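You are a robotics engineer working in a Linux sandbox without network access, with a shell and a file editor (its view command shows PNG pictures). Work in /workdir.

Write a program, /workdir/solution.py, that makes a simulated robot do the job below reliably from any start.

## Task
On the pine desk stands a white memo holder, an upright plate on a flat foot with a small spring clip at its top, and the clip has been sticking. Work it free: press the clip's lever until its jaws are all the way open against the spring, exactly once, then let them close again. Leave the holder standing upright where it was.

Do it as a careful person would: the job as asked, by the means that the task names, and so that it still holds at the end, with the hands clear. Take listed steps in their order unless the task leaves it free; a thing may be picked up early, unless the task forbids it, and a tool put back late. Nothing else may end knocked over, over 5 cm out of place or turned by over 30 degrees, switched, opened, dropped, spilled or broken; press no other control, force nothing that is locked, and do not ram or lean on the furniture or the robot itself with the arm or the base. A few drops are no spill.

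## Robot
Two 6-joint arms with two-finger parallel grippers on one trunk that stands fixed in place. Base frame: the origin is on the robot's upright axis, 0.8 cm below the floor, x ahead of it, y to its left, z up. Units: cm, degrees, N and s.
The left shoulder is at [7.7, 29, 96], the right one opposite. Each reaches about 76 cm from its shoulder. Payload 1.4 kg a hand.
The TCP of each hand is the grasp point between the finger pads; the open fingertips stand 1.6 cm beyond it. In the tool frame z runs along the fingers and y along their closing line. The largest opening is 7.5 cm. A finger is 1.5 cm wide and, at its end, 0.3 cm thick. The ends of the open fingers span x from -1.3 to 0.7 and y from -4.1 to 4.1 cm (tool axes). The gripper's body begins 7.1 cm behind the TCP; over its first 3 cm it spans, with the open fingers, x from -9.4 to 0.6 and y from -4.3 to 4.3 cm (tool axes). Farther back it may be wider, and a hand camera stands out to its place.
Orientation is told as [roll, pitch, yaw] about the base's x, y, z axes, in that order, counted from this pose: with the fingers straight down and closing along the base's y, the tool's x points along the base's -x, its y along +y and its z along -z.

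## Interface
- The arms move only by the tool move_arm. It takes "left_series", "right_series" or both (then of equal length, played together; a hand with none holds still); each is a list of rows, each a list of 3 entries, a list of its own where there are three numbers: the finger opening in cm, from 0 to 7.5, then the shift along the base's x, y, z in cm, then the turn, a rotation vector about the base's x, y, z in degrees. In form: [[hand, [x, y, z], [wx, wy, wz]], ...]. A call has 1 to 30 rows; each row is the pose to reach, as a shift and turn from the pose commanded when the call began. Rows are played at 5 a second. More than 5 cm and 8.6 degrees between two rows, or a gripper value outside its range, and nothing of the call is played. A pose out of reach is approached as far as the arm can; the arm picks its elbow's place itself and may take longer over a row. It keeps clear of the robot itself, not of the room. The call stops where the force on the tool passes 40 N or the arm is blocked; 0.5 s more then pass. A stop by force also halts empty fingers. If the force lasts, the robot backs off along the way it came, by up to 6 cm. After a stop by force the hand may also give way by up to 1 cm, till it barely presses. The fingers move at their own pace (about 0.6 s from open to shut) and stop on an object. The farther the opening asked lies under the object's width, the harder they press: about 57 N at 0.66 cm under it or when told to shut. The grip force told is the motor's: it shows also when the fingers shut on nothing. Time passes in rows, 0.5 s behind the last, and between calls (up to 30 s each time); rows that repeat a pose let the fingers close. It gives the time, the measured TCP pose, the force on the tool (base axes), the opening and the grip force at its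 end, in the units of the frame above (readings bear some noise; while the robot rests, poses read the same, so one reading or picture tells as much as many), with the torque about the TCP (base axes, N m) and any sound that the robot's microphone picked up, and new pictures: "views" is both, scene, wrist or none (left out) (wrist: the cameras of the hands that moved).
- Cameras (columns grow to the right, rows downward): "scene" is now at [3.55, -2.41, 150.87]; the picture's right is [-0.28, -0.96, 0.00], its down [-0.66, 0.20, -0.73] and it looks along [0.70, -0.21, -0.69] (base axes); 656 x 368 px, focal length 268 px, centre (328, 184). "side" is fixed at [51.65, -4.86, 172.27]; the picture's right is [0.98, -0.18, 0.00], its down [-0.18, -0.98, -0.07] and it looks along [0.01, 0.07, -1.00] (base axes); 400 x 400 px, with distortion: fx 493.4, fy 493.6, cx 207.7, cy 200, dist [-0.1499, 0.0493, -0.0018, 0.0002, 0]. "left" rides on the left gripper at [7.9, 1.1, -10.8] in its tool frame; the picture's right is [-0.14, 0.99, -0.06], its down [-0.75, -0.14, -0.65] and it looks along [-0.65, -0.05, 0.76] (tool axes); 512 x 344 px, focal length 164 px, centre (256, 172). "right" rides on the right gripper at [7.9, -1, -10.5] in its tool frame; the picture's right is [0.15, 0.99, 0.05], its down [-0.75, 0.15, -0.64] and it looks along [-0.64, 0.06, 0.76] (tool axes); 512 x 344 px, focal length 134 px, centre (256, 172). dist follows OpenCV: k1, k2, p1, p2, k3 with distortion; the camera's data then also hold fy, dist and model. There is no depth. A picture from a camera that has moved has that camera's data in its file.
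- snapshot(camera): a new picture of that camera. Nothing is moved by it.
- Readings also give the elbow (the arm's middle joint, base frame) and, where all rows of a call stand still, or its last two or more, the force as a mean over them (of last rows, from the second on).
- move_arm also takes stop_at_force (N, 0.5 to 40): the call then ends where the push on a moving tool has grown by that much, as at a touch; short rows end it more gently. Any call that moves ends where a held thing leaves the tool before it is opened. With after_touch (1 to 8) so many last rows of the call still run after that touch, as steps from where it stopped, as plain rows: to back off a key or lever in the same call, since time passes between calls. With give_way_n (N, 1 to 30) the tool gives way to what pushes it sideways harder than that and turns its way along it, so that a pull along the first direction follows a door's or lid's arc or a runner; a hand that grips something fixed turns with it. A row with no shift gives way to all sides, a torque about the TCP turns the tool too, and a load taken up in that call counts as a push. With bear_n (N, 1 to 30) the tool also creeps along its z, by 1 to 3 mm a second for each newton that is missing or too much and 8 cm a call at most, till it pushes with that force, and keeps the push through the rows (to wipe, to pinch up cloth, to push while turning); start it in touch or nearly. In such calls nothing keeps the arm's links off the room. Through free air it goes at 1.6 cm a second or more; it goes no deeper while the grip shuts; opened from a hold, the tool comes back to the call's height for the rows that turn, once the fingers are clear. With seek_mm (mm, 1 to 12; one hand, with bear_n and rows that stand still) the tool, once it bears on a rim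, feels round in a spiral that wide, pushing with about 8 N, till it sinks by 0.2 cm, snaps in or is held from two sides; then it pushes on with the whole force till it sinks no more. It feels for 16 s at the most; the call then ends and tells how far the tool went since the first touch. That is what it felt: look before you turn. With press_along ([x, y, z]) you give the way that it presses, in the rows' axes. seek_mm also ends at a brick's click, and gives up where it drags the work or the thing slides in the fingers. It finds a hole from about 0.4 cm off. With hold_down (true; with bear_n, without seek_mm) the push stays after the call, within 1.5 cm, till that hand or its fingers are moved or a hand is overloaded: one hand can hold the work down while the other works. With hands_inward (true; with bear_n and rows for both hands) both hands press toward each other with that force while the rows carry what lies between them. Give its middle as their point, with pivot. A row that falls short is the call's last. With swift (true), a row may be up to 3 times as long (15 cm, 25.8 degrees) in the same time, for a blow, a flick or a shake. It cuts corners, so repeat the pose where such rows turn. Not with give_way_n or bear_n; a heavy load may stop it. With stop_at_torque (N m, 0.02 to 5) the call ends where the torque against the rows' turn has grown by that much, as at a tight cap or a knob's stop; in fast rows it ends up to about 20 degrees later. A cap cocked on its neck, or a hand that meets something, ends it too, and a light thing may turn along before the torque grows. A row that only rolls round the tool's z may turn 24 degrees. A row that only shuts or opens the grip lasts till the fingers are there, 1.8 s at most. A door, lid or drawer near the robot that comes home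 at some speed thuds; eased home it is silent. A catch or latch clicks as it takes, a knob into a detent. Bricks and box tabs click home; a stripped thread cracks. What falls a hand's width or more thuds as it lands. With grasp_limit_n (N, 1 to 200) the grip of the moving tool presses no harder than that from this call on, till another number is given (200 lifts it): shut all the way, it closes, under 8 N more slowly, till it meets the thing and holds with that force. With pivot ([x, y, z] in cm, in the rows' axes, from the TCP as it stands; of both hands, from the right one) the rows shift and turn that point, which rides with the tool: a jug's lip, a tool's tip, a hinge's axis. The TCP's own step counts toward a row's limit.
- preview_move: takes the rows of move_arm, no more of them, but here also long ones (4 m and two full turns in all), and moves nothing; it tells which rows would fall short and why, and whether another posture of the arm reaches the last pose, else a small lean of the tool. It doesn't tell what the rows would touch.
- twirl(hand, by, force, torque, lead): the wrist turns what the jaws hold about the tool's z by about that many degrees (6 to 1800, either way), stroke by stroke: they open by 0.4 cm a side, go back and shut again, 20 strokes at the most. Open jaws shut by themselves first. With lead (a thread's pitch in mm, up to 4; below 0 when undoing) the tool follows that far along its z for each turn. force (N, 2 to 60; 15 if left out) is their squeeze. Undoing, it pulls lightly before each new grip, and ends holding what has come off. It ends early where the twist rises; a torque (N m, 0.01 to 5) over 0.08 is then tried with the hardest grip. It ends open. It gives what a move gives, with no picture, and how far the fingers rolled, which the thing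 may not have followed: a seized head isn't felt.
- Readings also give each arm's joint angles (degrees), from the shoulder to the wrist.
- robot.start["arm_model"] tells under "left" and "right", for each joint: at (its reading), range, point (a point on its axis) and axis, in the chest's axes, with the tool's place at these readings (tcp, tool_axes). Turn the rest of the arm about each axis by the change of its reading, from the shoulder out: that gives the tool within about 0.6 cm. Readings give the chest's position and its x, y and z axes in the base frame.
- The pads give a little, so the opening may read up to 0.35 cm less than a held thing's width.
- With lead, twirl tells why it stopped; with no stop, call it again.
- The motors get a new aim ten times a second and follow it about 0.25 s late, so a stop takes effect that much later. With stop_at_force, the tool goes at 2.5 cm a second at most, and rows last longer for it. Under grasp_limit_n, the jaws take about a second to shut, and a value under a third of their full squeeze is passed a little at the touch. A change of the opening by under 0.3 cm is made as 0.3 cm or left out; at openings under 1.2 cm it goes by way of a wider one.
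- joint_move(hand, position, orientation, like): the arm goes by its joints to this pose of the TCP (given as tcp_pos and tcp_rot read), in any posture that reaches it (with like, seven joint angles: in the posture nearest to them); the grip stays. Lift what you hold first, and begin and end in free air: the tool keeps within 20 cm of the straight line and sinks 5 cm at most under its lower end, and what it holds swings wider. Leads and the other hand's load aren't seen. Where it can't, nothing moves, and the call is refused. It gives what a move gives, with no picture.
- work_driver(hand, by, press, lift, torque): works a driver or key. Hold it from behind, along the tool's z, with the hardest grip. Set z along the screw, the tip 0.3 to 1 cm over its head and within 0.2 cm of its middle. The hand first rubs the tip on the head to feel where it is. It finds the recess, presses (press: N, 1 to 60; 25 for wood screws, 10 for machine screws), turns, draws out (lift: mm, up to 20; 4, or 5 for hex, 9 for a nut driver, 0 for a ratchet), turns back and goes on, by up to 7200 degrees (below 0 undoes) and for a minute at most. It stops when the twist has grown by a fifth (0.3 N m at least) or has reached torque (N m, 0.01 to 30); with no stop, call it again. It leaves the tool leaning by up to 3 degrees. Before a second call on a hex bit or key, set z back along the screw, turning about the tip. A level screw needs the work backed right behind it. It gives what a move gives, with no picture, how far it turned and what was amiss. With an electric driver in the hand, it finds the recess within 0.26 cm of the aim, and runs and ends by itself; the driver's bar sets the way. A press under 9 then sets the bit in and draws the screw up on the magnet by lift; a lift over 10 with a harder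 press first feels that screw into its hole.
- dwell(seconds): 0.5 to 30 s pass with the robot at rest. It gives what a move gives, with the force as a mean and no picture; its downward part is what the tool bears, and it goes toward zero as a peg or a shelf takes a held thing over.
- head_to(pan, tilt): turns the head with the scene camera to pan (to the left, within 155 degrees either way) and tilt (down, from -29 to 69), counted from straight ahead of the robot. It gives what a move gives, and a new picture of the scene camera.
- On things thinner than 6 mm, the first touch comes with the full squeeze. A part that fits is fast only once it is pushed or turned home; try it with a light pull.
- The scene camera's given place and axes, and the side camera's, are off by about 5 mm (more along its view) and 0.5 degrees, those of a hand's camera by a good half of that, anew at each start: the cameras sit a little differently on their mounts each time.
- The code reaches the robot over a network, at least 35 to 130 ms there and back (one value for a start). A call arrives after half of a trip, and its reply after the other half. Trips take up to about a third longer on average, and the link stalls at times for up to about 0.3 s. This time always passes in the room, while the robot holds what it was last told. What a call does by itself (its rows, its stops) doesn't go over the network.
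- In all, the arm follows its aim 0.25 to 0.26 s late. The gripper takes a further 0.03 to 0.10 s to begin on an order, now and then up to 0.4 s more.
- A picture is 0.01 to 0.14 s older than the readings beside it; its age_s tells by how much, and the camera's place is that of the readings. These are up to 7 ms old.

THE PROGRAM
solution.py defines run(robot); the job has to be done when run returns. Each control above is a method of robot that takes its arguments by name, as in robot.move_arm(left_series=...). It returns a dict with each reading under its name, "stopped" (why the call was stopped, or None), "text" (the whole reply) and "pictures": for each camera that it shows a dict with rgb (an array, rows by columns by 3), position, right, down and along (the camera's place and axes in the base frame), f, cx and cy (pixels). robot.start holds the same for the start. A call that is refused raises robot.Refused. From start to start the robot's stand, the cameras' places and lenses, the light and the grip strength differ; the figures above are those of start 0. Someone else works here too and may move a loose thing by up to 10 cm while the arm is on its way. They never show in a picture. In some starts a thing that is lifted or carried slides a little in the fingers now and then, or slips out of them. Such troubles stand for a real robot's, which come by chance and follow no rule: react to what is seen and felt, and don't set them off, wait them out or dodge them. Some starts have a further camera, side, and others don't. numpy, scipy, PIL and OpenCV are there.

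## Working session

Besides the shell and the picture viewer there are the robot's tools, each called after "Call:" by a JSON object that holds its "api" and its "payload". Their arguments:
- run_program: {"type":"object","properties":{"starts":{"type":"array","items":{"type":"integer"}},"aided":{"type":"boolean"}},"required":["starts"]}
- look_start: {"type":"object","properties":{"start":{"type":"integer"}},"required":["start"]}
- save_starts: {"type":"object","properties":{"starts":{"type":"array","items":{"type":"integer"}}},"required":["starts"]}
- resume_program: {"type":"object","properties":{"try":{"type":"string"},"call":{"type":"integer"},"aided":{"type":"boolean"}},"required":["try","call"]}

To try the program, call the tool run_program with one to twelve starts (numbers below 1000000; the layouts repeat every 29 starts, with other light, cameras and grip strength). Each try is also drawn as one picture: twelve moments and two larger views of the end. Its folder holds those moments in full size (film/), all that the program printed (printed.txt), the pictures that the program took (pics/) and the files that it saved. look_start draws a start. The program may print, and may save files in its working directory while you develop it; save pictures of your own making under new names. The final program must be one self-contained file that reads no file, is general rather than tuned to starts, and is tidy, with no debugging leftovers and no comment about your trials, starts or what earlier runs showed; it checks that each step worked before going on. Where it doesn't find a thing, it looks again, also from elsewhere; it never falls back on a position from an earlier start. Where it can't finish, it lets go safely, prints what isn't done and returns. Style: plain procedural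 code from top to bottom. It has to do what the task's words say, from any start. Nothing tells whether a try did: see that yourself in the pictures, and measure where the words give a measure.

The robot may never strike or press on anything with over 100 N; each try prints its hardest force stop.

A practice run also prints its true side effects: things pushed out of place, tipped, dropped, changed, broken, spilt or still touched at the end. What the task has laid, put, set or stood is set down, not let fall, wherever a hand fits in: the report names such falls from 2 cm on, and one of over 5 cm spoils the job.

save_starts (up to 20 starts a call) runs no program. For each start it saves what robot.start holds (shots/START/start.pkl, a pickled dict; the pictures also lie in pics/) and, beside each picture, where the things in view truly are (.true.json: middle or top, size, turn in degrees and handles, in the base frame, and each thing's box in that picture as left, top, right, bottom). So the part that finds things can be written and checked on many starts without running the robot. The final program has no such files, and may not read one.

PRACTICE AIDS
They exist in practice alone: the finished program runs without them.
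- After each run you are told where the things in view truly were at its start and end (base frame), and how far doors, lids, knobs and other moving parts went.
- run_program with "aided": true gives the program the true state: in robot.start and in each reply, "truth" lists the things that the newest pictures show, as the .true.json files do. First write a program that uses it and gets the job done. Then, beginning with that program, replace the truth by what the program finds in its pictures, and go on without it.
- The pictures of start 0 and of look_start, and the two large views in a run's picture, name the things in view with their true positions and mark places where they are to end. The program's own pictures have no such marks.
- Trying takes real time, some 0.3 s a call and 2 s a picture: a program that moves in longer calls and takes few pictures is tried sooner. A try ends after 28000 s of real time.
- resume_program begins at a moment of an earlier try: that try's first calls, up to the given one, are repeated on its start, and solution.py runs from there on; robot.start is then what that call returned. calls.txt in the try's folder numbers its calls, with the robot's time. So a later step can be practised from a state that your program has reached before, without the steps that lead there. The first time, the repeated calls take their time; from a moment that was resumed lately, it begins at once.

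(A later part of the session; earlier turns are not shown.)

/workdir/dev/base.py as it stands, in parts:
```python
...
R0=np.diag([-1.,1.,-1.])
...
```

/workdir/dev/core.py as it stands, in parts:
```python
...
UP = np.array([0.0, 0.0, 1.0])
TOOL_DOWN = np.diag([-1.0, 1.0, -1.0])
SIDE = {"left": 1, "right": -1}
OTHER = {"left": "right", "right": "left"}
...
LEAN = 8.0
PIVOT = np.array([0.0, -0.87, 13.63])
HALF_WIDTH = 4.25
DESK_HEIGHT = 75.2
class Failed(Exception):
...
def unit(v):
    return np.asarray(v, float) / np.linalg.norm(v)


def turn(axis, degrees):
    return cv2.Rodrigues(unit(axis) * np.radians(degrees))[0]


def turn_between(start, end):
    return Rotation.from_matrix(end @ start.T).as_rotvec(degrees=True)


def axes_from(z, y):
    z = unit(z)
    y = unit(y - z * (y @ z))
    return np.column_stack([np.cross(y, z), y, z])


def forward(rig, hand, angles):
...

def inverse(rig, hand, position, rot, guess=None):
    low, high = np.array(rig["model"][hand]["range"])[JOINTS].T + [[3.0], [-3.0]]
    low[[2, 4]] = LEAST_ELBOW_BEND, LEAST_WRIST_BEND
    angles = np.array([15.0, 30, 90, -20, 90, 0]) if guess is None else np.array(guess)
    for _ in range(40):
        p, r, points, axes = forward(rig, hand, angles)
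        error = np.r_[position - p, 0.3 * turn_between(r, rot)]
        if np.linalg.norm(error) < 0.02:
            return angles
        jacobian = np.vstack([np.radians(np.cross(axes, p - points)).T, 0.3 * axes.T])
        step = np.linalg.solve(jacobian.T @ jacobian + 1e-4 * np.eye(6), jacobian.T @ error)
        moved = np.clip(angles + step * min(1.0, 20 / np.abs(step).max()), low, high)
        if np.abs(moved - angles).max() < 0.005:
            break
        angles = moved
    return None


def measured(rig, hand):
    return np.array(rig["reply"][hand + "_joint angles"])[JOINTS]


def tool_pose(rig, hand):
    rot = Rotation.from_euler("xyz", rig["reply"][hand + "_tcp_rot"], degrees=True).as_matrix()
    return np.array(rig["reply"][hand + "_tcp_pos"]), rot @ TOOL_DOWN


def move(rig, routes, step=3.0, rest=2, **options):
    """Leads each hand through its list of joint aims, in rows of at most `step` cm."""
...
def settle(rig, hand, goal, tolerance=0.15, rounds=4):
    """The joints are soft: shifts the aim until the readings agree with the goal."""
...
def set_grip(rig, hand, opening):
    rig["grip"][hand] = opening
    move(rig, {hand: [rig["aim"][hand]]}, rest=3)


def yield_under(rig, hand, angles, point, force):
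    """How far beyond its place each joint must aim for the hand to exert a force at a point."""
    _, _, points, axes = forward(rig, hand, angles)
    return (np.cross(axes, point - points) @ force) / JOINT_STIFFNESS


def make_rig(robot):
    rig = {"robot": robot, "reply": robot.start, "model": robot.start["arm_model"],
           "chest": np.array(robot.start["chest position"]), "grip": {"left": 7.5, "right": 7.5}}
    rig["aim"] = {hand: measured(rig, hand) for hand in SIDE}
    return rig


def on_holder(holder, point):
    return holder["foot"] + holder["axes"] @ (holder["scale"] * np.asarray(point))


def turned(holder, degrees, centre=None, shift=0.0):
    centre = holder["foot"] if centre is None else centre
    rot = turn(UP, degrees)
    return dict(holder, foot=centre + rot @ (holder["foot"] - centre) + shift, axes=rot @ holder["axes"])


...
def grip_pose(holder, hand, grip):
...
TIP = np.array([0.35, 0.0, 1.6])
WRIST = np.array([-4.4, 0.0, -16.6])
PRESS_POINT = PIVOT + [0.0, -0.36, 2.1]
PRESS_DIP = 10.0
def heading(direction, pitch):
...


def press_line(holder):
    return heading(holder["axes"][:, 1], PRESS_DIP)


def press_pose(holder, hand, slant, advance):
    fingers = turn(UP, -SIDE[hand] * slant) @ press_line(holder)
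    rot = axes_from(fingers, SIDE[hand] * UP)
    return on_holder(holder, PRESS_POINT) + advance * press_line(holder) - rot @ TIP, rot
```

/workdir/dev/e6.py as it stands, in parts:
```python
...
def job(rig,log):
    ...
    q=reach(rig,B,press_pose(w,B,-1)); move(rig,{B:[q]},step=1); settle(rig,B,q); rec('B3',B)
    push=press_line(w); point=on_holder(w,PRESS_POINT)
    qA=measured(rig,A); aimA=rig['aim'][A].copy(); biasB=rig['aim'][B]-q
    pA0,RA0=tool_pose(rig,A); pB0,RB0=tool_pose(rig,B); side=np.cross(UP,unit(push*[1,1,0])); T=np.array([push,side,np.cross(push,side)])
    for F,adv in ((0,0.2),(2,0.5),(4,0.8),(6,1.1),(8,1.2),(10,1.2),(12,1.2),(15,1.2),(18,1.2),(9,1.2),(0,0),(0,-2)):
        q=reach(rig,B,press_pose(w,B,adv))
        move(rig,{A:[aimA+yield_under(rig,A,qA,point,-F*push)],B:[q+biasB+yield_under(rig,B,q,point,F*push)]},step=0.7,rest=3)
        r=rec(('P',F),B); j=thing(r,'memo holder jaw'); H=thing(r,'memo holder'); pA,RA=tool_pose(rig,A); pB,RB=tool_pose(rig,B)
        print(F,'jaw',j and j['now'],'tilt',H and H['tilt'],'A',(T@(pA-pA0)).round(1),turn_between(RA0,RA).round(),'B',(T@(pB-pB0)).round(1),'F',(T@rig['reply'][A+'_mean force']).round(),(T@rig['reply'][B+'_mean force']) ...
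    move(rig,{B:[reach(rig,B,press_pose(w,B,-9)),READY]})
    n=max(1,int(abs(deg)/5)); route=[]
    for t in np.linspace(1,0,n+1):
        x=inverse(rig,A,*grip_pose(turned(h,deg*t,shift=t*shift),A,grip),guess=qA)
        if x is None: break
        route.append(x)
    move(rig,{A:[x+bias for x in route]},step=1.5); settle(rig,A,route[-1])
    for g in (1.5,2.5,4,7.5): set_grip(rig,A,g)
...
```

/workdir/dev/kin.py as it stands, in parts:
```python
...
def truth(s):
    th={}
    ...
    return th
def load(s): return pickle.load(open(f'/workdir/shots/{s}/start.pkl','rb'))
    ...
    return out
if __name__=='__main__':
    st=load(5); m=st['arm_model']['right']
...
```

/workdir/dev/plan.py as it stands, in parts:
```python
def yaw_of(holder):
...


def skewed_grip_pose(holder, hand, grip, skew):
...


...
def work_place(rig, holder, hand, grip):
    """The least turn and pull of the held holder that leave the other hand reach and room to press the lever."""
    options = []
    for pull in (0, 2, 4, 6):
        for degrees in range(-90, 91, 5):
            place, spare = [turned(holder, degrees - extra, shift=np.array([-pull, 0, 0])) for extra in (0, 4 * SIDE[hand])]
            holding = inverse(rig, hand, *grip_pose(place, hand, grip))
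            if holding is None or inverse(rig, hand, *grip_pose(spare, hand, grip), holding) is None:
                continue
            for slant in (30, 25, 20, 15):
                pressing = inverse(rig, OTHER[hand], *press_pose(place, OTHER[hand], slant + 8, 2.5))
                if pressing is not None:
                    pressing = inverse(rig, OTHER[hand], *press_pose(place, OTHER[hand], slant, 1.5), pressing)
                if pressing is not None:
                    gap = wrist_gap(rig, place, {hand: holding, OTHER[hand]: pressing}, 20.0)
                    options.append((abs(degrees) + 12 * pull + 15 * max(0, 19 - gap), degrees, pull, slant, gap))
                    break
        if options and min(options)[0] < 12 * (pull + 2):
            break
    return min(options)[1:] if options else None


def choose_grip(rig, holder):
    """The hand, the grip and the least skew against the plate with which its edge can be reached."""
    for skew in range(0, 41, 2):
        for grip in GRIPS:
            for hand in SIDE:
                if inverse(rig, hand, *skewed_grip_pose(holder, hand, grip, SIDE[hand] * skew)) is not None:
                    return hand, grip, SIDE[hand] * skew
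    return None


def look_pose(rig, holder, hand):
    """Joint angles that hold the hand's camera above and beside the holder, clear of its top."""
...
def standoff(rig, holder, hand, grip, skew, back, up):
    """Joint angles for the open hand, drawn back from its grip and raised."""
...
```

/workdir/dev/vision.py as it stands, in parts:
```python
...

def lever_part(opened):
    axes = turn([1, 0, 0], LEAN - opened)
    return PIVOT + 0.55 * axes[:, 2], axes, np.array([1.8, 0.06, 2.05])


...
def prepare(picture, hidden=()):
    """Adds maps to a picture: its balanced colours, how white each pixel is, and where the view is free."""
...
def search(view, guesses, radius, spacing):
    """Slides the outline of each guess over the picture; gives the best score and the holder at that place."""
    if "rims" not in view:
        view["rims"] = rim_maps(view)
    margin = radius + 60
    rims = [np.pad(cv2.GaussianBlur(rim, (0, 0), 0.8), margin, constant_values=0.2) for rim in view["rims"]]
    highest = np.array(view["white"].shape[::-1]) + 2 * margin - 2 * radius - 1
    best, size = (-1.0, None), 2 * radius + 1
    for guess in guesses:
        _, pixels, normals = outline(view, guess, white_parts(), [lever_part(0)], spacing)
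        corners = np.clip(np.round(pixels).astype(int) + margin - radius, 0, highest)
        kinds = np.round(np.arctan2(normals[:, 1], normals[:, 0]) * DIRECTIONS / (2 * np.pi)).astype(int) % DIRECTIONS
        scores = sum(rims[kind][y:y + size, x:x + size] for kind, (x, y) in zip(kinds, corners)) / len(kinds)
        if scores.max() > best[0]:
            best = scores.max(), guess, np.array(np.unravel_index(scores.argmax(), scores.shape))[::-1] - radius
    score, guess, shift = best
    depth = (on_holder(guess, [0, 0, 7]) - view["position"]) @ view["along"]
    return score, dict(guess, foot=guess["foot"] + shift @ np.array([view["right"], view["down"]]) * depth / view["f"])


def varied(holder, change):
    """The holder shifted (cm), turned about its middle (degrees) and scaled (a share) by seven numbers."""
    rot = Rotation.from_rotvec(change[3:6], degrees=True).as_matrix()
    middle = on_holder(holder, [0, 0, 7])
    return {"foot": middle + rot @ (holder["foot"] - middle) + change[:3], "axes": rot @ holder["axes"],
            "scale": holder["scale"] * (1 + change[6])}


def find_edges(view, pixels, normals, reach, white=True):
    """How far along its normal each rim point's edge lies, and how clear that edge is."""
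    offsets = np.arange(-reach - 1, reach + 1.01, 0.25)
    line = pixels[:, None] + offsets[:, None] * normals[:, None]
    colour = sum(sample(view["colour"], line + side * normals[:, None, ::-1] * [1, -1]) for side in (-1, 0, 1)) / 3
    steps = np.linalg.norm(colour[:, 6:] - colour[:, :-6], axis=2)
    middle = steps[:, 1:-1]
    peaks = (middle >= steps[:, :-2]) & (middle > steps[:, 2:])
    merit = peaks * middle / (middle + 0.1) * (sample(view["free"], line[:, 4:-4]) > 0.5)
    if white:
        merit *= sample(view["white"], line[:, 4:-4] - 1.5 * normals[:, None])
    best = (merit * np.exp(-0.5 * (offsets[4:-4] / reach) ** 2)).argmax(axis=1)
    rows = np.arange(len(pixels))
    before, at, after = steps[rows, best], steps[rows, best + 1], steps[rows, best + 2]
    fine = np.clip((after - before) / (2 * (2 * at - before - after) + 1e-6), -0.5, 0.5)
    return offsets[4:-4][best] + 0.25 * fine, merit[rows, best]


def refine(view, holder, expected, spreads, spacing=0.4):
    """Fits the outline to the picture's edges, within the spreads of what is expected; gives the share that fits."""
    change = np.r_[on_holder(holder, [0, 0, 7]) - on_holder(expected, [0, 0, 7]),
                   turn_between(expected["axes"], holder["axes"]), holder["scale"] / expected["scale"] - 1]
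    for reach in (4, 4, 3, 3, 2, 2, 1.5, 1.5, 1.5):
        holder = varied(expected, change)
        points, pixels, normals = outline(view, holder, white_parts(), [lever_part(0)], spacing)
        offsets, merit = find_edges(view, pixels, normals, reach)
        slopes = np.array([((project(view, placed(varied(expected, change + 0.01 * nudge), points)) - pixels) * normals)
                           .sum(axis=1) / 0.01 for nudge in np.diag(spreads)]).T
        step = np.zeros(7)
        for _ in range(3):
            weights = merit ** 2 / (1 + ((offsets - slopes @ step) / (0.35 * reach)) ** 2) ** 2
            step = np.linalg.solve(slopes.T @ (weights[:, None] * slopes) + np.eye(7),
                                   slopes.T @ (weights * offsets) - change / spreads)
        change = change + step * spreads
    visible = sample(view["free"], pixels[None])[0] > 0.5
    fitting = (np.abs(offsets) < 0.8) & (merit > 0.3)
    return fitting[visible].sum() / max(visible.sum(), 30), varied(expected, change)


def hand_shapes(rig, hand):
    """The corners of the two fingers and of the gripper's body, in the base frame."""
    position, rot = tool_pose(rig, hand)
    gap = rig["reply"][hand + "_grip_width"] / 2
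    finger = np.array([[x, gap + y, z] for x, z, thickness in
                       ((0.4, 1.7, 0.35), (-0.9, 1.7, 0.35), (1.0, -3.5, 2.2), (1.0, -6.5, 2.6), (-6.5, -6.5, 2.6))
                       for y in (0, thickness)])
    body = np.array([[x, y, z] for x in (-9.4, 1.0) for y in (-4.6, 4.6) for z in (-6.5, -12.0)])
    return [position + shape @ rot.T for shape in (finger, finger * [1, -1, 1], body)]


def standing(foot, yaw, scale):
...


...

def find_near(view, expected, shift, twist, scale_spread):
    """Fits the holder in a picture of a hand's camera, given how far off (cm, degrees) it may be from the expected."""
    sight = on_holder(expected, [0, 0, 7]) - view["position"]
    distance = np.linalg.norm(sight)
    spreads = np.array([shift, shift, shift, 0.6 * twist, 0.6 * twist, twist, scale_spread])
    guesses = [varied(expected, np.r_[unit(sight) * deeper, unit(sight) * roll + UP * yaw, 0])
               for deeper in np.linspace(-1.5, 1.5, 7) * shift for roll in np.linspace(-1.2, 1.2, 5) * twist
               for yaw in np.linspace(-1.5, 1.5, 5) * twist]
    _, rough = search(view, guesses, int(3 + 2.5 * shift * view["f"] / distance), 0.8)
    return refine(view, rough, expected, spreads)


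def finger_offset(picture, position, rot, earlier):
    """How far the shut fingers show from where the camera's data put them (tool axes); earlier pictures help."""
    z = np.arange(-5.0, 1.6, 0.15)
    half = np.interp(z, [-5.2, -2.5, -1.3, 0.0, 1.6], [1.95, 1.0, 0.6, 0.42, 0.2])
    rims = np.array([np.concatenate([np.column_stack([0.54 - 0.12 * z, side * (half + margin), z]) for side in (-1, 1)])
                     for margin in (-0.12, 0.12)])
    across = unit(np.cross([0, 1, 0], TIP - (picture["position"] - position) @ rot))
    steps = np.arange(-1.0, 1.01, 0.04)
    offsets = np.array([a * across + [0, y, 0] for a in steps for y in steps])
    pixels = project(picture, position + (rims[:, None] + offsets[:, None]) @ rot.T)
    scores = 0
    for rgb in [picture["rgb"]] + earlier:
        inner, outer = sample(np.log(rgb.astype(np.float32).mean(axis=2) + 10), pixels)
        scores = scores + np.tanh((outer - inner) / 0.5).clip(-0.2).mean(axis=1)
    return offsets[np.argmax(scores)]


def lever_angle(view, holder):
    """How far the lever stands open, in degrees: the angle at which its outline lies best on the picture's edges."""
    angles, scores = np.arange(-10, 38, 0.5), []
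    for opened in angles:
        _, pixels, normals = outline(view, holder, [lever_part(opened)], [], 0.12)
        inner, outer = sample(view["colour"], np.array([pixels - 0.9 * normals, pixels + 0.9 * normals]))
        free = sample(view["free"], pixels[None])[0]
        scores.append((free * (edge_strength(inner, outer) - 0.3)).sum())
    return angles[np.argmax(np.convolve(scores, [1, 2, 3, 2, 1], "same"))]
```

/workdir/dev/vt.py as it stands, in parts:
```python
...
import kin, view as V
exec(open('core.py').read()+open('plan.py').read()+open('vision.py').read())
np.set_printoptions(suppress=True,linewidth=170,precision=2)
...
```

View /workdir/pics/v.png

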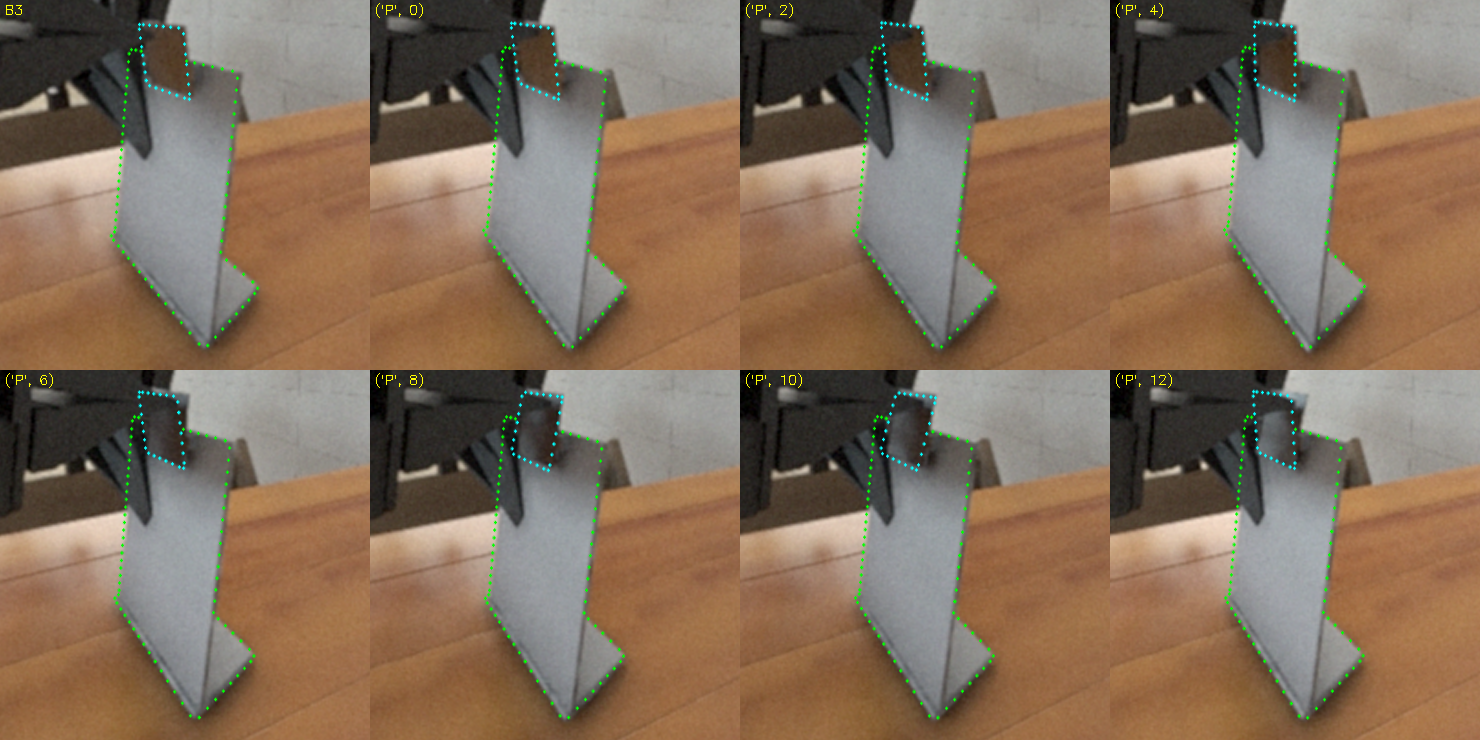

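```bash
cd /workdir/dev; python - <<'E'
s=open('vision.py').read()
s=s[:s.index('\n\ndef lever_angle')]
s=s.replace('''def find_near(view, expected, shift, twist, scale_spread):''','''def find_near(view, expected, shift, twist):''')
s=s.replace("0.6 * twist, 0.6 * twist, twist, scale_spread])","0.6 * twist, 0.6 * twist, twist])")
s=s.replace("unit(sight) * roll + UP * yaw, 0])","unit(sight) * roll + UP * yaw])")
s=s.replace('''    """The holder shifted (cm), turned about its middle (degrees) and scaled (a share) by seven numbers."""
    rot = Rotation.from_rotvec(change[3:6], degrees=True).as_matrix()
    middle = on_holder(holder, [0, 0, 7])
    return {"foot": middle + rot @ (holder["foot"] - middle) + change[:3], "axes": rot @ holder["axes"],
            "scale": holder["scale"] * (1 + change[6])}''','''    """The holder shifted (cm) and turned about its middle (degrees) by six numbers."""
    rot = rotation(change[3:])
    middle = on_holder(holder, MIDDLE)
    return dict(holder, foot=middle + rot @ (holder["foot"] - middle) + change[:3], axes=rot @ holder["axes"])


def difference(start, end):
    """The six numbers by which one pose of the holder is varied into another."""
    return np.r_[on_holder(end, MIDDLE) - on_holder(start, MIDDLE), turn_between(start["axes"], end["axes"])]''')
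s=s.replace('''    change = np.r_[on_holder(holder, [0, 0, 7]) - on_holder(expected, [0, 0, 7]),
                   turn_between(expected["axes"], holder["axes"]), holder["scale"] / expected["scale"] - 1]
''','''    change = difference(expected, holder)
''')
s=s.replace("np.zeros(7)","np.zeros(6)").replace("np.eye(7)","np.eye(6)").replace("[0, 0, 7]","MIDDLE")
s=s.replace('''def lever_part(opened):
    axes = turn([1, 0, 0], LEAN - opened)''','''def lever_part():
    axes = turn([1, 0, 0], LEAN)''').replace("lever_part(0)","lever_part()")
s=s.replace('''def find_edges(view, pixels, normals, reach, white=True):''','''def find_edges(view, pixels, normals, reach):''')
s=s.replace('''    if white:
        merit *= sample''','''    merit *= sample''')
open('vision.py','w').write(s)
t=open('vt.py').read().replace("lever_part(0)","lever_part()").replace("lever_part(opened)","lever_part()"); open('vt.py','w').write(t)
c=open('core.py').read()
c=c.replace("HALF_WIDTH = 4.25","MIDDLE = np.array([0.0, 0.0, 7.0])\nHALF_WIDTH = 4.25")
c=c.replace('''def turn_between(''','''def rotation(vector):
    return Rotation.from_rotvec(vector, degrees=True).as_matrix()


def turn_between(''')
c=c.replace("def inverse(rig, hand, position, rot, guess=None):","def inverse(rig, hand, position, rot, guess=None, tolerance=0.02):")
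c=c.replace('''        if np.linalg.norm(error) < 0.02:
            return angles
''','''        if np.linalg.norm(error) < 0.02:
            break
''').replace('''        angles = moved
    return None''','''        angles = moved
    return angles if np.linalg.norm(error) < tolerance else None''')
c=c.replace('''    return heading(holder["axes"][:, 1], PRESS_DIP)''','''    return holder["axes"] @ turn([1, 0, 0], -PRESS_DIP)[:, 1]''')
c=c.replace('''    fingers = turn(UP, -SIDE[hand] * slant) @ press_line(holder)
    rot = axes_from(fingers, SIDE[hand] * UP)''','''    upright = holder["axes"][:, 2]
    rot = axes_from(turn(upright, -SIDE[hand] * slant) @ press_line(holder), SIDE[hand] * upright)''')
c=c.replace("[0.0, -0.36, 2.1]","[0.0, -0.36, 2.15]")
open('core.py','w').write(c)
p=open('plan.py').read()
p=p.replace('''def choose_grip(rig, holder):''','''def choose_grip(rig, holder, hands):''').replace("            for hand in SIDE:\n                if inverse","            for hand in hands:\n                if inverse")
p=p.replace('''                    return hand, grip, SIDE[hand] * skew
    return None''','''                    return hand, grip, SIDE[hand] * skew
    raise Failed("the holder's edge is out of reach")''')
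p=p.replace('''                return angles
    return None''','''                return angles
    raise Failed("no hand can look at the holder")''')
p=p.replace('''    return min(options)[1:] if options else None''','''    if not options:
        raise Failed("the lever is out of reach")
    return min(options)[1:4]''')
open('plan.py','w').write(p)
E
cat > main.py <<'E'


# ---------------------------------------------------------------- the job

READY = np.array([0.0, -18, 122, 32, 76, -14])
BEARING = 2.5


def reach(rig, hand, position, rot, guess=None):
    for first in (measured(rig, hand) if guess is None else guess, None):
        angles = inverse(rig, hand, position, rot, first, tolerance=1.0)
        if angles is not None:
            return angles
    raise Failed("a pose of the " + hand + " hand is out of reach")


def go_to(rig, hand, goal, step=1.5):
    move(rig, {hand: [goal + rig["aim"][hand] - measured(rig, hand)]}, step=step)
    settle(rig, hand, goal)


def snapshot(rig, camera):
    return rig["robot"].snapshot(camera=camera)["pictures"][camera]


def survey(rig):
    """Takes both hands out of the way and finds the holder with the head's camera."""
    move(rig, {hand: [READY] for hand in SIDE}, step=3.8)
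    match, holder = find_on_desk(snapshot(rig, "scene"))
    for pan, tilt in ((0, 48), (-20, 45), (20, 45), (0, 33)):
        if match > 0.86:
            break
        picture = rig["robot"].head_to(pan=pan, tilt=tilt)["pictures"]["scene"]
        match, holder = max((match, holder), find_on_desk(picture), key=lambda found: found[0])
    if match < 0.75:
        raise Failed("no upright holder is in sight")
    return holder


def see(rig, hand, expected, shift, twist, picture=None):
    """The holder as this hand's camera shows it, in the frame of this arm's readings."""
    view = prepare(picture or snapshot(rig, hand), hand_shapes(rig, hand))
    share, holder = find_near(view, expected, shift, twist)
    if share < 0.7:
        share, holder = max((share, holder), find_near(view, expected, 1.5 * shift, 2 * twist), key=lambda found: found[0])
    if share < 0.5:
        raise Failed("the " + hand + " hand does not see the holder where it should be")
    return holder


def take_hold(rig, holder):
    """Grips the plate by its edge, beside the clip."""
    hand, _, _ = choose_grip(rig, holder, SIDE)
    rig["grip"].update({hand: 7.5, OTHER[hand]: 0.0})
    move(rig, {hand: [look_pose(rig, holder, hand)], OTHER[hand]: [READY]})
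    holder = see(rig, hand, holder, 2.2, 5)
    _, grip, skew = choose_grip(rig, holder, [hand])
    move(rig, {hand: [standoff(rig, holder, hand, grip, skew, 8, 7), standoff(rig, holder, hand, grip, skew, 6, 2.5)]})
    rig["near"] = hand
    holder = see(rig, hand, holder, 1.2, 3)
    for _ in range(4):
        _, grip, skew = choose_grip(rig, holder, [hand])
        go_to(rig, hand, reach(rig, hand, *skewed_grip_pose(holder, hand, grip, skew)))
        holder = see(rig, hand, holder, 0.6, 2)
        if np.linalg.norm(skewed_grip_pose(holder, hand, grip, skew)[0] - tool_pose(rig, hand)[0]) < 0.35:
            break
    else:
        raise Failed("the fingers did not get to the plate's edge")
    set_grip(rig, hand, 2.0)
    set_grip(rig, hand, 0.0)
    rig["hold"] = {"hand": hand, "grip": grip, "home": holder, "lag": rig["aim"][hand] - measured(rig, hand)}
    note_hold(rig, turned(holder, skew, grip_pose(holder, hand, grip)[0]))
    check_hold(rig, 0.6, 3)


def note_hold(rig, holder):
    rig["hold"].update(holder=holder, tool=tool_pose(rig, rig["hold"]["hand"]))


def held_holder(rig):
    """Where the holder is now, going by the hand that holds it."""
    hold = rig["hold"]
    (before, rot_before), (now, rot_now) = hold["tool"], tool_pose(rig, hold["hand"])
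    rot, holder = rot_now @ rot_before.T, hold["holder"]
    return dict(holder, foot=now + rot @ (holder["foot"] - before), axes=rot @ holder["axes"])


def check_hold(rig, shift, twist):
    hand = rig["hold"]["hand"]
    if not 0.1 < rig["reply"][hand + "_grip_width"] < 0.7:
        raise Failed("the plate is not flat between the fingers")
    note_hold(rig, see(rig, hand, held_holder(rig), shift, twist))


def slide(rig, target):
    """Slides the held holder over the desk to the target, bearing lightly on it."""
    hand, holder = rig["hold"]["hand"], held_holder(rig)
    (position, rot), angles = tool_pose(rig, hand), measured(rig, hand)
    twist, route = turn_between(holder["axes"], target["axes"]), []
    for share in np.linspace(0, 1, 2 + int(np.linalg.norm(twist) / 5))[1:]:
        foot, part = holder["foot"] + share * (target["foot"] - holder["foot"]), rotation(share * twist)
        place = foot + part @ (position - holder["foot"])
        angles = reach(rig, hand, place, part @ rot, angles)
        route.append(angles + rig["hold"]["lag"] + yield_under(rig, hand, angles, place, -BEARING * UP))
    move(rig, {hand: route}, step=1.5)


def pressing_angles(rig, hand, holder, slant, advance, offset):
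    for less in (0, 4, 8, 12):
        position, rot = press_pose(holder, hand, slant - less, advance)
        angles = inverse(rig, hand, position - rot @ offset, rot, measured(rig, hand))
        if angles is not None:
            return angles
    return reach(rig, hand, position - rot @ offset, rot)


def tip_on_lever(rig, hand, holder, offset):
    """The fingertip's place from the point to be pressed: to the side, in depth, and upward."""
    position, rot = tool_pose(rig, hand)
    return (position + rot @ (TIP + offset) - on_holder(holder, PRESS_POINT)) @ holder["axes"]


def aim_at_lever(rig, hand, holder, slant, offset):
    for gap, tolerance in ((3.0, 0.6), (0.8, 0.13)):
        for _ in range(5):
            go_to(rig, hand, pressing_angles(rig, hand, holder, slant, -gap, offset), step=1.2)
            holder = see(rig, hand, holder, 0.6, 2)
            miss = tip_on_lever(rig, hand, holder, offset) + gap * press_line(holder) @ holder["axes"]
            if np.all(np.abs(miss) < tolerance * np.array([3, 2, 1])):
                break
    return holder


def hands_fit(rig, aims):
    series = {}
    for hand, aim in aims.items():
        p0, r0 = forward(rig, hand, rig["aim"][hand])[:2]
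        poses = [forward(rig, hand, q)[:2] for q in np.linspace(rig["aim"][hand], aim, 4)[1:]]
        series[hand + "_series"] = [[0.0, (p - p0).tolist(), turn_between(r0, r).tolist()] for p, r in poses]
    return "other arm" not in rig["robot"].preview_move(**series)["text"]


def press_lever(rig, slant):
    holding = rig["hold"]["hand"]
    hand = OTHER[holding]
    holder = held_holder(rig)
    backdrop = snapshot(rig, hand)["rgb"]
    position, rot = press_pose(standing(holder["foot"], yaw_of(holder), holder["scale"]), hand, slant, -7)
    high = reach(rig, hand, position + 5 * UP - 3 * rot[:, 2], rot)
    rig["way out"] = [{hand: high}]
    move(rig, {hand: [high, reach(rig, hand, position + UP, rot, high)]})
    picture = snapshot(rig, hand)
    offset = finger_offset(picture, *tool_pose(rig, hand), [backdrop])
    holder = see(rig, hand, holder, 2.2, 5, picture)
    rig["way out"].append({hand: rig["aim"][hand]})
    holder = aim_at_lever(rig, hand, holder, slant, offset)

    rest = dict(rig["aim"])
    rig["way out"].append(rest)
    anchor, poised = measured(rig, holding), measured(rig, hand)
    (position, rot), push = tool_pose(rig, hand), press_line(holder)
    point, resist = on_holder(held_holder(rig), PRESS_POINT), -heading(held_holder(rig)["axes"][:, 1], 0)
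    gap = -tip_on_lever(rig, hand, holder, offset)[1]
    for force in (2, 4, 7, 10, 13, 16, 19, 22, 25):
        place = position + (gap + min(0.1 * force, 1.0)) * push
        angles = reach(rig, hand, place, rot, poised)
        aims = {holding: rest[holding] + yield_under(rig, holding, anchor, point, force * resist),
                hand: rest[hand] + angles - poised + yield_under(rig, hand, angles, place + rot @ TIP, force * push)}
        if not hands_fit(rig, aims):
            break
        move(rig, {name: [aim] for name, aim in aims.items()}, step=0.7, rest=3)
        holder = see(rig, hand, holder, 0.6, 2)
        tip = tip_on_lever(rig, hand, holder, offset)
        TRACE(rig, force, tip)
        if abs(tip[2]) > 0.7 or tip[1] > 1.7:
            break


def leave_lever(rig):
    for aims in rig["way out"][::-1]:
        move(rig, {hand: [aim] for hand, aim in aims.items()}, step=0.7 if len(aims) == 2 else 2.0)
    if rig["way out"]:
        move(rig, {hand: [READY] for hand in rig["way out"][0]}, step=3.8)
    rig["way out"] = []


def set_back(rig, home):
    hand = rig["hold"]["hand"]
    for _ in range(3):
        check_hold(rig, 0.6, 3)
        holder, (position, rot) = held_holder(rig), tool_pose(rig, hand)
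        options = []
        for skew, pull in itertools.product(range(0, 41, 2), (0.0, 0.5, 1.0, 1.5, 2.0)):
            options.append(((skew / 10) ** 2 + pull ** 2, skew, pull))
        for _, skew, pull in sorted(options):
            target = turned(home, SIDE[hand] * skew, shift=np.array([-pull, 0, 0]))
            part = target["axes"] @ holder["axes"].T
            if inverse(rig, hand, target["foot"] + part @ (position - holder["foot"]), part @ rot, measured(rig, hand), 0.1) is not None:
                break
        miss = difference(holder, target)
        if np.linalg.norm(miss[:3]) < 0.6 and np.linalg.norm(miss[3:]) < 4:
            break
        slide(rig, target)


def let_go(rig):
    hand = rig["near"]
    if hand is None:
        return
    for opening in (1.5, 2.5, 4.0, 7.5):
        if opening > rig["grip"][hand]:
            set_grip(rig, hand, opening)
    rig["hold"] = None
    position, rot = tool_pose(rig, hand)
    route = []
    for back, up in ((4, 2), (8, 7)):
        for extra in range(0, 31, 3):
            angles = inverse(rig, hand, position - back * heading(rot[:, 2], 0) + up * UP, turn(UP, SIDE[hand] * extra) @ rot, measured(rig, hand), 0.5)
            if angles is not None:
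                route.append(angles)
                break
    move(rig, {hand: route + [READY]}, step=2.5)
    rig["near"] = None


def run(robot):
    rig = make_rig(robot)
    rig.update({"hold": None, "near": None, "way out": []})
    try:
        first = survey(rig)
        take_hold(rig, first)
        hold = rig["hold"]
        degrees, pull, slant = work_place(rig, hold["home"], hold["hand"], hold["grip"])
        TRACE(rig, "plan", hold["hand"], hold["grip"][0], degrees, pull, slant)
        slide(rig, turned(hold["home"], degrees, shift=np.array([-pull, 0, 0])))
        check_hold(rig, 0.6, 3)
        try:
            press_lever(rig, slant)
        except Failed as trouble:
            print("press:", trouble)
        leave_lever(rig)
        set_back(rig, hold["home"])
    except Failed as trouble:
        print("Not done:", trouble)
    let_go(rig)
    last = survey(rig)
    TRACE(rig, "end", difference(first, last).round(1))
E
cat > devlog.py <<'E'


import pickle
LOG=[]; OUT=[]
def _thing(r,name):
    for t in r.get('truth',[]) or []:
        if t['name']==name: return t
class _Spy:
    def __init__(s,robot): s._r=robot; s.start=robot.start; s.Refused=robot.Refused; s.snap={}; s.n=0
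    def __getattr__(s,name):
        f=getattr(s._r,name)
        def g(**kw):
            r=f(**kw); s.n+=1
            if name in('snapshot','head_to'): s.snap=r
            if name=='move_arm' and 'heard' in r['text'].lower(): LOG.append(dict(tag='sound',n=s.n,text=r['text'][-300:]))
            return r
        return g
_RIG=[None]
_make=make_rig
def make_rig(robot): _RIG[0]=_make(robot); return _RIG[0]
def _entry(tag,**kw):
    rig=_RIG[0]; s=rig['robot'].snap
    LOG.append(dict(tag=tag,n=rig['robot'].n,pictures=s.get('pictures'),truth=s.get('truth'),last={k:v for k,v in rig['reply'].items() if k!='pictures'},aim=dict(rig['aim']),**kw))
_near=find_near
def find_near(view,expected,shift,twist):
    share,h=_near(view,expected,shift,twist); _entry('near',share=share,holder=h,expected=expected,prior=(shift,twist)); return share,h
_desk=find_on_desk
def find_on_desk(p):
    m,h=_desk(p); _entry('desk',share=m,holder=h); return m,h
def TRACE(rig,*a):
    LOG.append(dict(tag='trace',a=a,n=rig['robot'].n))
    if isinstance(a[0],str): print(*a)
    else:
        j=_thing(rig['robot'].snap,'memo holder jaw'); OUT.append(f"{a[0]}:{j['now'] if j else None}/{a[1][1]:.2f}/{a[1][2]:.1f}")
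_run=run
def run(robot):
    try: _run(_Spy(robot))
    finally:
        print(' '.join(OUT)); pickle.dump(LOG,open('log.pkl','wb'))
E
cat core.py plan.py vision.py main.py devlog.py > ../solution.py
cat > mock.py <<'E'
import sys,runpy,copy,os
import kin
exec(open('/workdir/dev/core.py').read())
class Mock:
    class Refused(Exception): pass
    def __init__(s,n,G):
        s.start=kin.load(n); s.th=kin.truth(n); s.start['truth']=list(s.th.values()); s.rig=make_rig(s); s.q=dict(s.rig['aim']); s.g={'left':7.5,'right':7.5}; s.n=0; s.rows=0; s.G=G
    def reply(s,cams=()):
        r={k:v for k,v in s.start.items() if k not in('pictures','arm_model')}; r['pictures']={c:s.start['pictures'][c] for c in cams}; s.n+=1
        for h in SIDE:
            p,R=forward(s.rig,h,s.q[h])[:2]; r[h+'_tcp_pos']=p.round(2).tolist(); r[h+'_tcp_rot']=Rotation.from_matrix(R@TOOL_DOWN).as_euler('xyz',degrees=True).tolist()
            r[h+'_joint angles']=np.insert(s.q[h],2,0).tolist(); r[h+'_grip_width']=max(s.g[h],.31); r[h+'_mean force']=[0,0,0]
        return r
    def move_arm(s,left_series=None,right_series=None,**kw):
        for h,rows in (('left',left_series),('right',right_series)):
            if rows is None: continue
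            assert 1<=len(rows)<=30; s.rows+=len(rows); p0,R0=forward(s.rig,h,s.q[h])[:2]; pp,RR=p0,R0
            for g,d,w in rows:
                p=p0+d; R=Rotation.from_rotvec(w,degrees=True).as_matrix()@R0
                assert np.linalg.norm(p-pp)<5 and np.linalg.norm(turn_between(RR,R))<8.6,'row too long'
                s.q[h]=inverse(s.rig,h,p,R,s.q[h],99)
                pp,RR=p,R; s.g[h]=g
        return s.reply()
    def snapshot(s,camera): return s.reply([camera])
    def preview_move(s,**kw): return s.reply()
    def head_to(s,pan,tilt): return s.reply(['scene'])
if __name__=='__main__':
    os.chdir('/tmp')
    for n in map(int,sys.argv[1:]):
        G={}; exec(open('/workdir/solution.py').read(),G); m=Mock(n,G)
        G['_near' if '_near' in G else 'find_near']=lambda v,e,s,t:(0.9,e)
        G['finger_offset']=lambda *a:np.zeros(3)
        G['run'](m); print('ok',n,m.n,'calls',m.rows,'rows')
E
python mock.py 5 17 41 0
```

```text
plan left 25.0 -70 0 30
end [0. 0. 0. 0. 0. 0.]
2:-0.0/0.29/-0.0 4:-0.0/0.61/-0.1 7:-0.0/1.07/-0.1 10:-0.0/1.53/-0.2 13:-0.0/1.69/-0.1 16:-0.0/1.85/-0.1
ok 5 57 calls 380 rows
plan right 20.0 -5 0 30
end [0. 0. 0. 0. 0. 0.]
2:-0.0/0.34/-0.0 4:-0.0/0.73/-0.0 7:-0.0/1.27/-0.0 10:-0.0/1.81/-0.1
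ok 17 49 calls 259 rows
plan left 5.0 20 0 30
end [0. 0. 0. 0. 0. 0.]
2:-0.0/0.29/-0.0 4:-0.0/0.59/-0.1 7:-0.0/1.03/-0.1 10:-0.0/1.46/-0.2 13:-0.0/1.59/-0.2 16:-0.0/1.72/-0.2
ok 41 55 calls 325 rows
plan left 25.0 0 0 30
end [0. 0. 0. 0. 0. 0.]
2:-0.0/0.31/-0.0 4:-0.0/0.65/-0.0 7:-0.0/1.14/-0.0 10:-0.0/1.61/-0.0 13:-0.0/1.80/0.0
ok 0 52 calls 298 rows
```

Call:
{"api": "run_program", "payload": {"starts": [5,0,41,17], "aided": true}}

```text
start 5: the program ran to its end; ended at 36 s after 23 calls; force stops 0; side effects: none; picture: runs/018_start5/film.png
truly, at the start (base frame, cm): memo holder jaw middle [68.7, -3.9, 88.7], turned to -0.0 degrees (shut 0.0, open 25.0); blue phone stand back rest middle [59.5, -32.7, 80.3], turned to 27.0 degrees (shut 10.0, open 84.0); blue phone stand middle [59.5, -32.7, 76.3], turned -134.0 degrees; memo holder middle [68.5, -3.0, 82.1], turned 11.0 degrees; mouse middle [52.1, -45.0, 77.7], turned -111.0 degrees; mouse pad middle [51.4, -44.2, 75.8], turned -136.0 degrees
truly, at the end (base frame, cm): memo holder jaw middle [68.7, -4.0, 88.7], turned to -0.0 degrees (shut 0.0, open 25.0); blue phone stand back rest middle [59.5, -32.7, 80.3], turned to 27.0 degrees (shut 10.0, open 84.0); mouse middle [52.1, -45.0, 77.7], turned -111.0 degrees; blue phone stand middle [59.5, -32.7, 76.3], turned -134.0 degrees; mouse pad middle [51.4, -44.2, 75.8], turned -136.0 degrees; mouse left button middle [55.1, -44.9, 78.6], slid to -0.0 (shut 0.0, open 0.2); mouse right button middle [54.3, -47.0, 78.6], slid to -0.0 (shut 0.0, open 0.2); answering machine page key middle [65.6, -40.2, 79.1], slid to -0.0 (shut 0.0, open 0.2); address book middle [37.7, -55.9, 76.2], turned -131.0 degrees; answering machine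 erase key middle [67.8, -38.8, 79.1], slid to -0.0 (shut 0.0, open 0.2); pine desk right first drawer middle [39.8, -40.1, 64.5], slid to 0.0 (shut 0.0, open 40.0); keyboard number pad three key middle [70.5, -28.9, 77.6], slid to -0.0 (shut 0.0, open 0.3); answering machine play key middle [70.0, -37.3, 79.1], slid to -0.0 (shut 0.0, open 0.2); cordless phone middle [71.3, -43.9, 84.6], turned -146.0 degrees; keyboard number pad two key middle [71.9, -27.6, 77.6], slid to -0.0 (shut 0.0, open 0.3); keyboard number pad six key middle [71.8, -30.3, 77.6], slid to -0.0 (shut 0.0, open 0.3)
truly, parts that move: memo holder jaw turns from 0 (shut) to 25 (open) degrees: -0 at the start, -0 to -0 on the way, -0 at the end; blue phone stand back rest turns from 10 (shut) to 84 (open) degrees: 27 at the start, 27 to 27 on the way, 27 at the end; pine desk right first drawer slides from 0 (shut) to 400 (open) mm: 0 at the start, 0 to 0 on the way, 0 at the end; keyboard number pad three key slides from 0 (shut) to 3 (open) mm: -0 at the start, -0 to -0 on the way, -0 at the end; answering machine play key slides from 0 (shut) to 2 (open) mm: -0 at the start, -0 to -0 on the way, -0 at the end; keyboard number pad two key slides from 0 (shut) to 3 (open) mm: -0 at the start, -0 to -0 on the way, -0 at the end; keyboard number pad six key slides from 0 (shut) to 3 (open) mm: -0 at the start, -0 to -0 on the way, -0 at the end; keyboard number pad zero key slides from 0 (shut) to 3 (open) mm: -0 at the start, -0 to -0 on the way, -0 at the end
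Not done: the plate is not flat between the fingers
end [ 0.1 -0.1  0.   0.   0.  -1.1]

start 0: the program ran to its end; ended at 70 s after 51 calls; force stops 0; side effects: none; picture: runs/018_start0/film.png
truly, at the start (base frame, cm): memo holder jaw middle [64.4, -0.8, 89.1], turned to -0.0 degrees (shut 0.0, open 25.0); blue phone stand back rest middle [54.4, -28.4, 80.6], turned to 27.0 degrees (shut 10.0, open 84.0); blue phone stand middle [54.4, -28.4, 76.4], turned -157.0 degrees; memo holder middle [65.1, -0.3, 82.4], turned -50.0 degrees; mouse middle [46.3, -42.5, 77.8], turned -126.0 degrees; mouse pad middle [45.9, -41.6, 75.9], turned -151.0 degrees
truly, at the end (base frame, cm): memo holder jaw middle [64.4, -1.0, 89.1], turned to -0.0 degrees (shut 0.0, open 25.0); blue phone stand back rest middle [54.4, -28.4, 80.6], turned to 27.0 degrees (shut 10.0, open 84.0); mouse middle [46.3, -42.5, 77.8], turned -126.0 degrees; blue phone stand middle [54.4, -28.4, 76.4], turned -157.0 degrees; mouse left button middle [49.3, -43.3, 78.8], slid to -0.0 (shut 0.0, open 0.2); mouse pad middle [45.9, -41.6, 75.9], turned -151.0 degrees; answering machine page key middle [61.2, -37.4, 79.3], slid to -0.0 (shut 0.0, open 0.2); answering machine erase key middle [63.4, -35.9, 79.3], slid to -0.0 (shut 0.0, open 0.2); answering machine play key middle [65.6, -34.5, 79.3], slid to -0.0 (shut 0.0, open 0.2); cordless phone one key middle [67.3, -39.5, 84.6], slid to -0.0 (shut 0.0, open 0.1); cordless phone middle [66.8, -41.2, 84.8], turned -147.0 degrees; keyboard number pad three key middle [66.3, -26.1, 77.8], slid to -0.0 (shut 0.0, open 0.3); address book middle [33.0, -52.5, 76.4], turned -132.0 degrees; keyboard number pad six key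 middle [67.6, -27.5, 77.8], slid to -0.0 (shut 0.0, open 0.3); keyboard number pad two key middle [67.7, -24.8, 77.8], slid to -0.0 (shut 0.0, open 0.3); answering machine middle [65.4, -39.0, 78.8], turned -147.0 degrees
truly, parts that move: memo holder jaw turns from 0 (shut) to 25 (open) degrees: -0 at the start, -0 to 5.5 on the way, -0 at the end; blue phone stand back rest turns from 10 (shut) to 84 (open) degrees: 27 at the start, 27 to 27 on the way, 27 at the end; answering machine page key slides from 0 (shut) to 2 (open) mm: -0 at the start, -0 to -0 on the way, -0 at the end; answering machine erase key slides from 0 (shut) to 2 (open) mm: -0 at the start, -0 to -0 on the way, -0 at the end; answering machine play key slides from 0 (shut) to 2 (open) mm: -0 at the start, -0 to -0 on the way, -0 at the end; cordless phone one key slides from 0 (shut) to 1 (open) mm: -0 at the start, -0 to -0 on the way, -0 at the end; keyboard number pad three key slides from 0 (shut) to 3 (open) mm: -0 at the start, -0 to -0 on the way, -0 at the end; keyboard number pad six key slides from 0 (shut) to 3 (open) mm: -0 at the start, -0 to -0 on the way, -0 at the end
plan left 25.0 0 0 30
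end [-0.  -0.1  0.   0.   0.  -0.6]
2:5.5/-0.04/0.8

start 41: the program ran to its end; ended at 109 s after 89 calls; force stops 0; side effects: none; picture: runs/018_start41/film.png
truly, at the start (base frame, cm): memo holder jaw middle [69.2, 2.3, 87.9], turned to -0.0 degrees (shut 0.0, open 25.0); blue phone stand back rest middle [58.0, -28.0, 79.6], turned to 27.0 degrees (shut 10.0, open 84.0); blue phone stand middle [58.0, -28.0, 75.5], turned -103.0 degrees; mouse middle [50.5, -40.6, 77.0], turned -114.0 degrees; mouse pad middle [49.8, -39.9, 75.1], turned -139.0 degrees; mouse left button middle [53.6, -40.8, 77.9], slid to -0.0 (shut 0.0, open 0.2); pine desk right first drawer middle [38.5, -35.2, 63.8], slid to 0.0 (shut 0.0, open 40.0); mouse right button middle [52.7, -42.8, 77.9], slid to -0.0 (shut 0.0, open 0.2)
truly, at the end (base frame, cm): memo holder jaw middle [68.9, 2.9, 87.9], turned to -0.0 degrees (shut 0.0, open 25.0); blue phone stand back rest middle [58.0, -28.0, 79.6], turned to 27.0 degrees (shut 10.0, open 84.0); mouse middle [50.5, -40.6, 77.0], turned -114.0 degrees; mouse left button middle [53.6, -40.8, 77.9], slid to -0.0 (shut 0.0, open 0.2); mouse pad middle [49.8, -39.9, 75.1], turned -139.0 degrees; mouse right button middle [52.7, -42.8, 77.9], slid to -0.0 (shut 0.0, open 0.2); blue phone stand middle [58.0, -28.0, 75.5], turned -103.0 degrees; address book middle [35.6, -50.9, 75.5], turned -134.0 degrees; answering machine page key middle [64.3, -36.6, 78.4], slid to -0.0 (shut 0.0, open 0.2); answering machine erase key middle [66.5, -35.2, 78.4], slid to -0.0 (shut 0.0, open 0.2); cordless phone middle [69.7, -40.5, 83.9], turned -149.0 degrees; pine desk right first drawer middle [38.5, -35.2, 63.8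], slid to 0.0 (shut 0.0, open 40.0); answering machine play key middle [68.8, -33.9, 78.4], slid to -0.0 (shut 0.0, open 0.2); keyboard number pad three key middle [69.7, -25.5, 76.9], slid to -0.0 (shut 0.0, open 0.3); answering machine middle [68.4, -38.3, 77.9], turned -149.0 degrees; keyboard number pad six key middle [71.0, -26.9, 76.9], slid to -0.0 (shut 0.0, open 0.3)
truly, parts that move: memo holder jaw turns from 0 (shut) to 25 (open) degrees: -0 at the start, -0 to 25 on the way, -0 at the end; blue phone stand back rest turns from 10 (shut) to 84 (open) degrees: 27 at the start, 27 to 27 on the way, 27 at the end; mouse left button slides from 0 (shut) to 2 (open) mm: -0 at the start, -0 to -0 on the way, -0 at the end; pine desk right first drawer slides from 0 (shut) to 400 (open) mm: 0 at the start, 0 to 0 on the way, 0 at the end; mouse right button slides from 0 (shut) to 2 (open) mm: -0 at the start, -0 to -0 on the way, -0 at the end; answering machine page key slides from 0 (shut) to 2 (open) mm: -0 at the start, -0 to -0 on the way, -0 at the end; answering machine erase key slides from 0 (shut) to 2 (open) mm: -0 at the start, -0 to -0 on the way, -0 at the end; answering machine play key slides from 0 (shut) to 2 (open) mm: -0 at the start, -0 to -0 on the way, -0 at the end
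plan right 5.0 -20 0 30
end [ -0.2   0.3   0.1   0.    0.  -20. ]
2:4.5/0.02/0.0 4:10.1/0.27/0.0 7:19.5/0.62/-0.0 10:25.0/0.81/-0.0 13:25.0/0.80/-0.0 16:25.0/0.81/-0.0 19:25.0/0.81/-0.0 22:25.0/0.81/-0.0 25:25.0/0.79/-0.0

start 17: the program ran to its end; ended at 89 s after 72 calls; force stops 0; side effects: none; picture: runs/018_start17/film.png
truly, at the start (base frame, cm): memo holder jaw middle [63.1, -2.8, 88.5], turned to -0.0 degrees (shut 0.0, open 25.0); blue phone stand back rest middle [54.2, -30.6, 79.4], turned to 27.0 degrees (shut 10.0, open 84.0); blue phone stand middle [54.2, -30.7, 75.4], turned -174.0 degrees; mouse middle [41.4, -43.9, 76.8], turned -154.0 degrees; mouse pad middle [41.4, -42.9, 74.9], turned -179.0 degrees; memo holder middle [64.0, -2.9, 81.6], turned -99.0 degrees; pine desk right first drawer middle [33.8, -38.8, 63.7], slid to 0.0 (shut 0.0, open 40.0); keyboard number pad three key middle [65.2, -29.5, 76.7], slid to -0.0 (shut 0.0, open 0.3); keyboard number pad zero key middle [66.9, -25.6, 76.7], slid to -0.0 (shut 0.0, open 0.3)
truly, at the end (base frame, cm): memo holder jaw middle [63.1, -2.9, 88.5], turned to -0.0 degrees (shut 0.0, open 25.0); blue phone stand back rest middle [54.2, -30.6, 79.4], turned to 27.0 degrees (shut 10.0, open 84.0); mouse middle [41.4, -43.9, 76.8], turned -154.0 degrees; blue phone stand middle [54.2, -30.7, 75.4], turned -174.0 degrees; mouse pad middle [41.4, -42.9, 74.9], turned -179.0 degrees; answering machine page key middle [59.6, -40.5, 78.2], slid to -0.0 (shut 0.0, open 0.2); cordless phone end key middle [63.5, -44.2, 85.5], slid to -0.0 (shut 0.0, open 0.1); answering machine erase key middle [61.9, -39.2, 78.2], slid to -0.0 (shut 0.0, open 0.2); answering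 machine play key middle [64.1, -37.9, 78.2], slid to -0.0 (shut 0.0, open 0.2); keyboard number pad three key middle [65.2, -29.5, 76.7], slid to -0.0 (shut 0.0, open 0.3); cordless phone middle [65.0, -44.6, 83.7], turned -150.0 degrees; keyboard number pad two key middle [66.6, -28.3, 76.7], slid to -0.0 (shut 0.0, open 0.3); keyboard number pad six key middle [66.4, -31.0, 76.7], slid to -0.0 (shut 0.0, open 0.3); keyboard number pad zero key middle [66.9, -25.6, 76.7], slid to -0.0 (shut 0.0, open 0.3); keyboard number pad five key middle [67.9, -29.8, 76.7], slid to -0.0 (shut 0.0, open 0.3); keyboard number pad one key middle [68.1, -27.1, 76.7], slid to -0.0 (shut 0.0, open 0.3)
truly, parts that move: memo holder jaw turns from 0 (shut) to 25 (open) degrees: -0 at the start, -0 to 25 on the way, -0 at the end; blue phone stand back rest turns from 10 (shut) to 84 (open) degrees: 27 at the start, 27 to 27 on the way, 27 at the end; pine desk right first drawer slides from 0 (shut) to 400 (open) mm: 0 at the start, 0 to 0 on the way, 0 at the end; keyboard number pad three key slides from 0 (shut) to 3 (open) mm: -0 at the start, -0 to -0 on the way, -0 at the end; keyboard number pad zero key slides from 0 (shut) to 3 (open) mm: -0 at the start, -0 to -0 on the way, -0 at the end; keyboard number pad two key slides from 0 (shut) to 3 (open) mm: -0 at the start, -0 to -0 on the way, -0 at the end; keyboard number pad six key slides from 0 (shut) to 3 (open) mm: -0 at the start, -0 to -0 on the way, -0 at the end; keyboard number pad five key slides from 0 (shut) to 3 (open) mm: -0 at the start, -0 to -0 on the way, -0 at the end
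plan right 25.0 -5 0 30
end [ 0.1 -0.1 -0.   0.   0.  -0.1]
2:6.2/0.09/0.1 4:12.5/0.31/0.1 7:22.6/0.75/0.1 10:25.0/0.86/0.1 13:25.0/0.85/0.1 16:25.0/0.86/0.1 19:25.0/0.86/0.1 22:25.0/0.83/0.1 25:25.0/0.85/0.1
```

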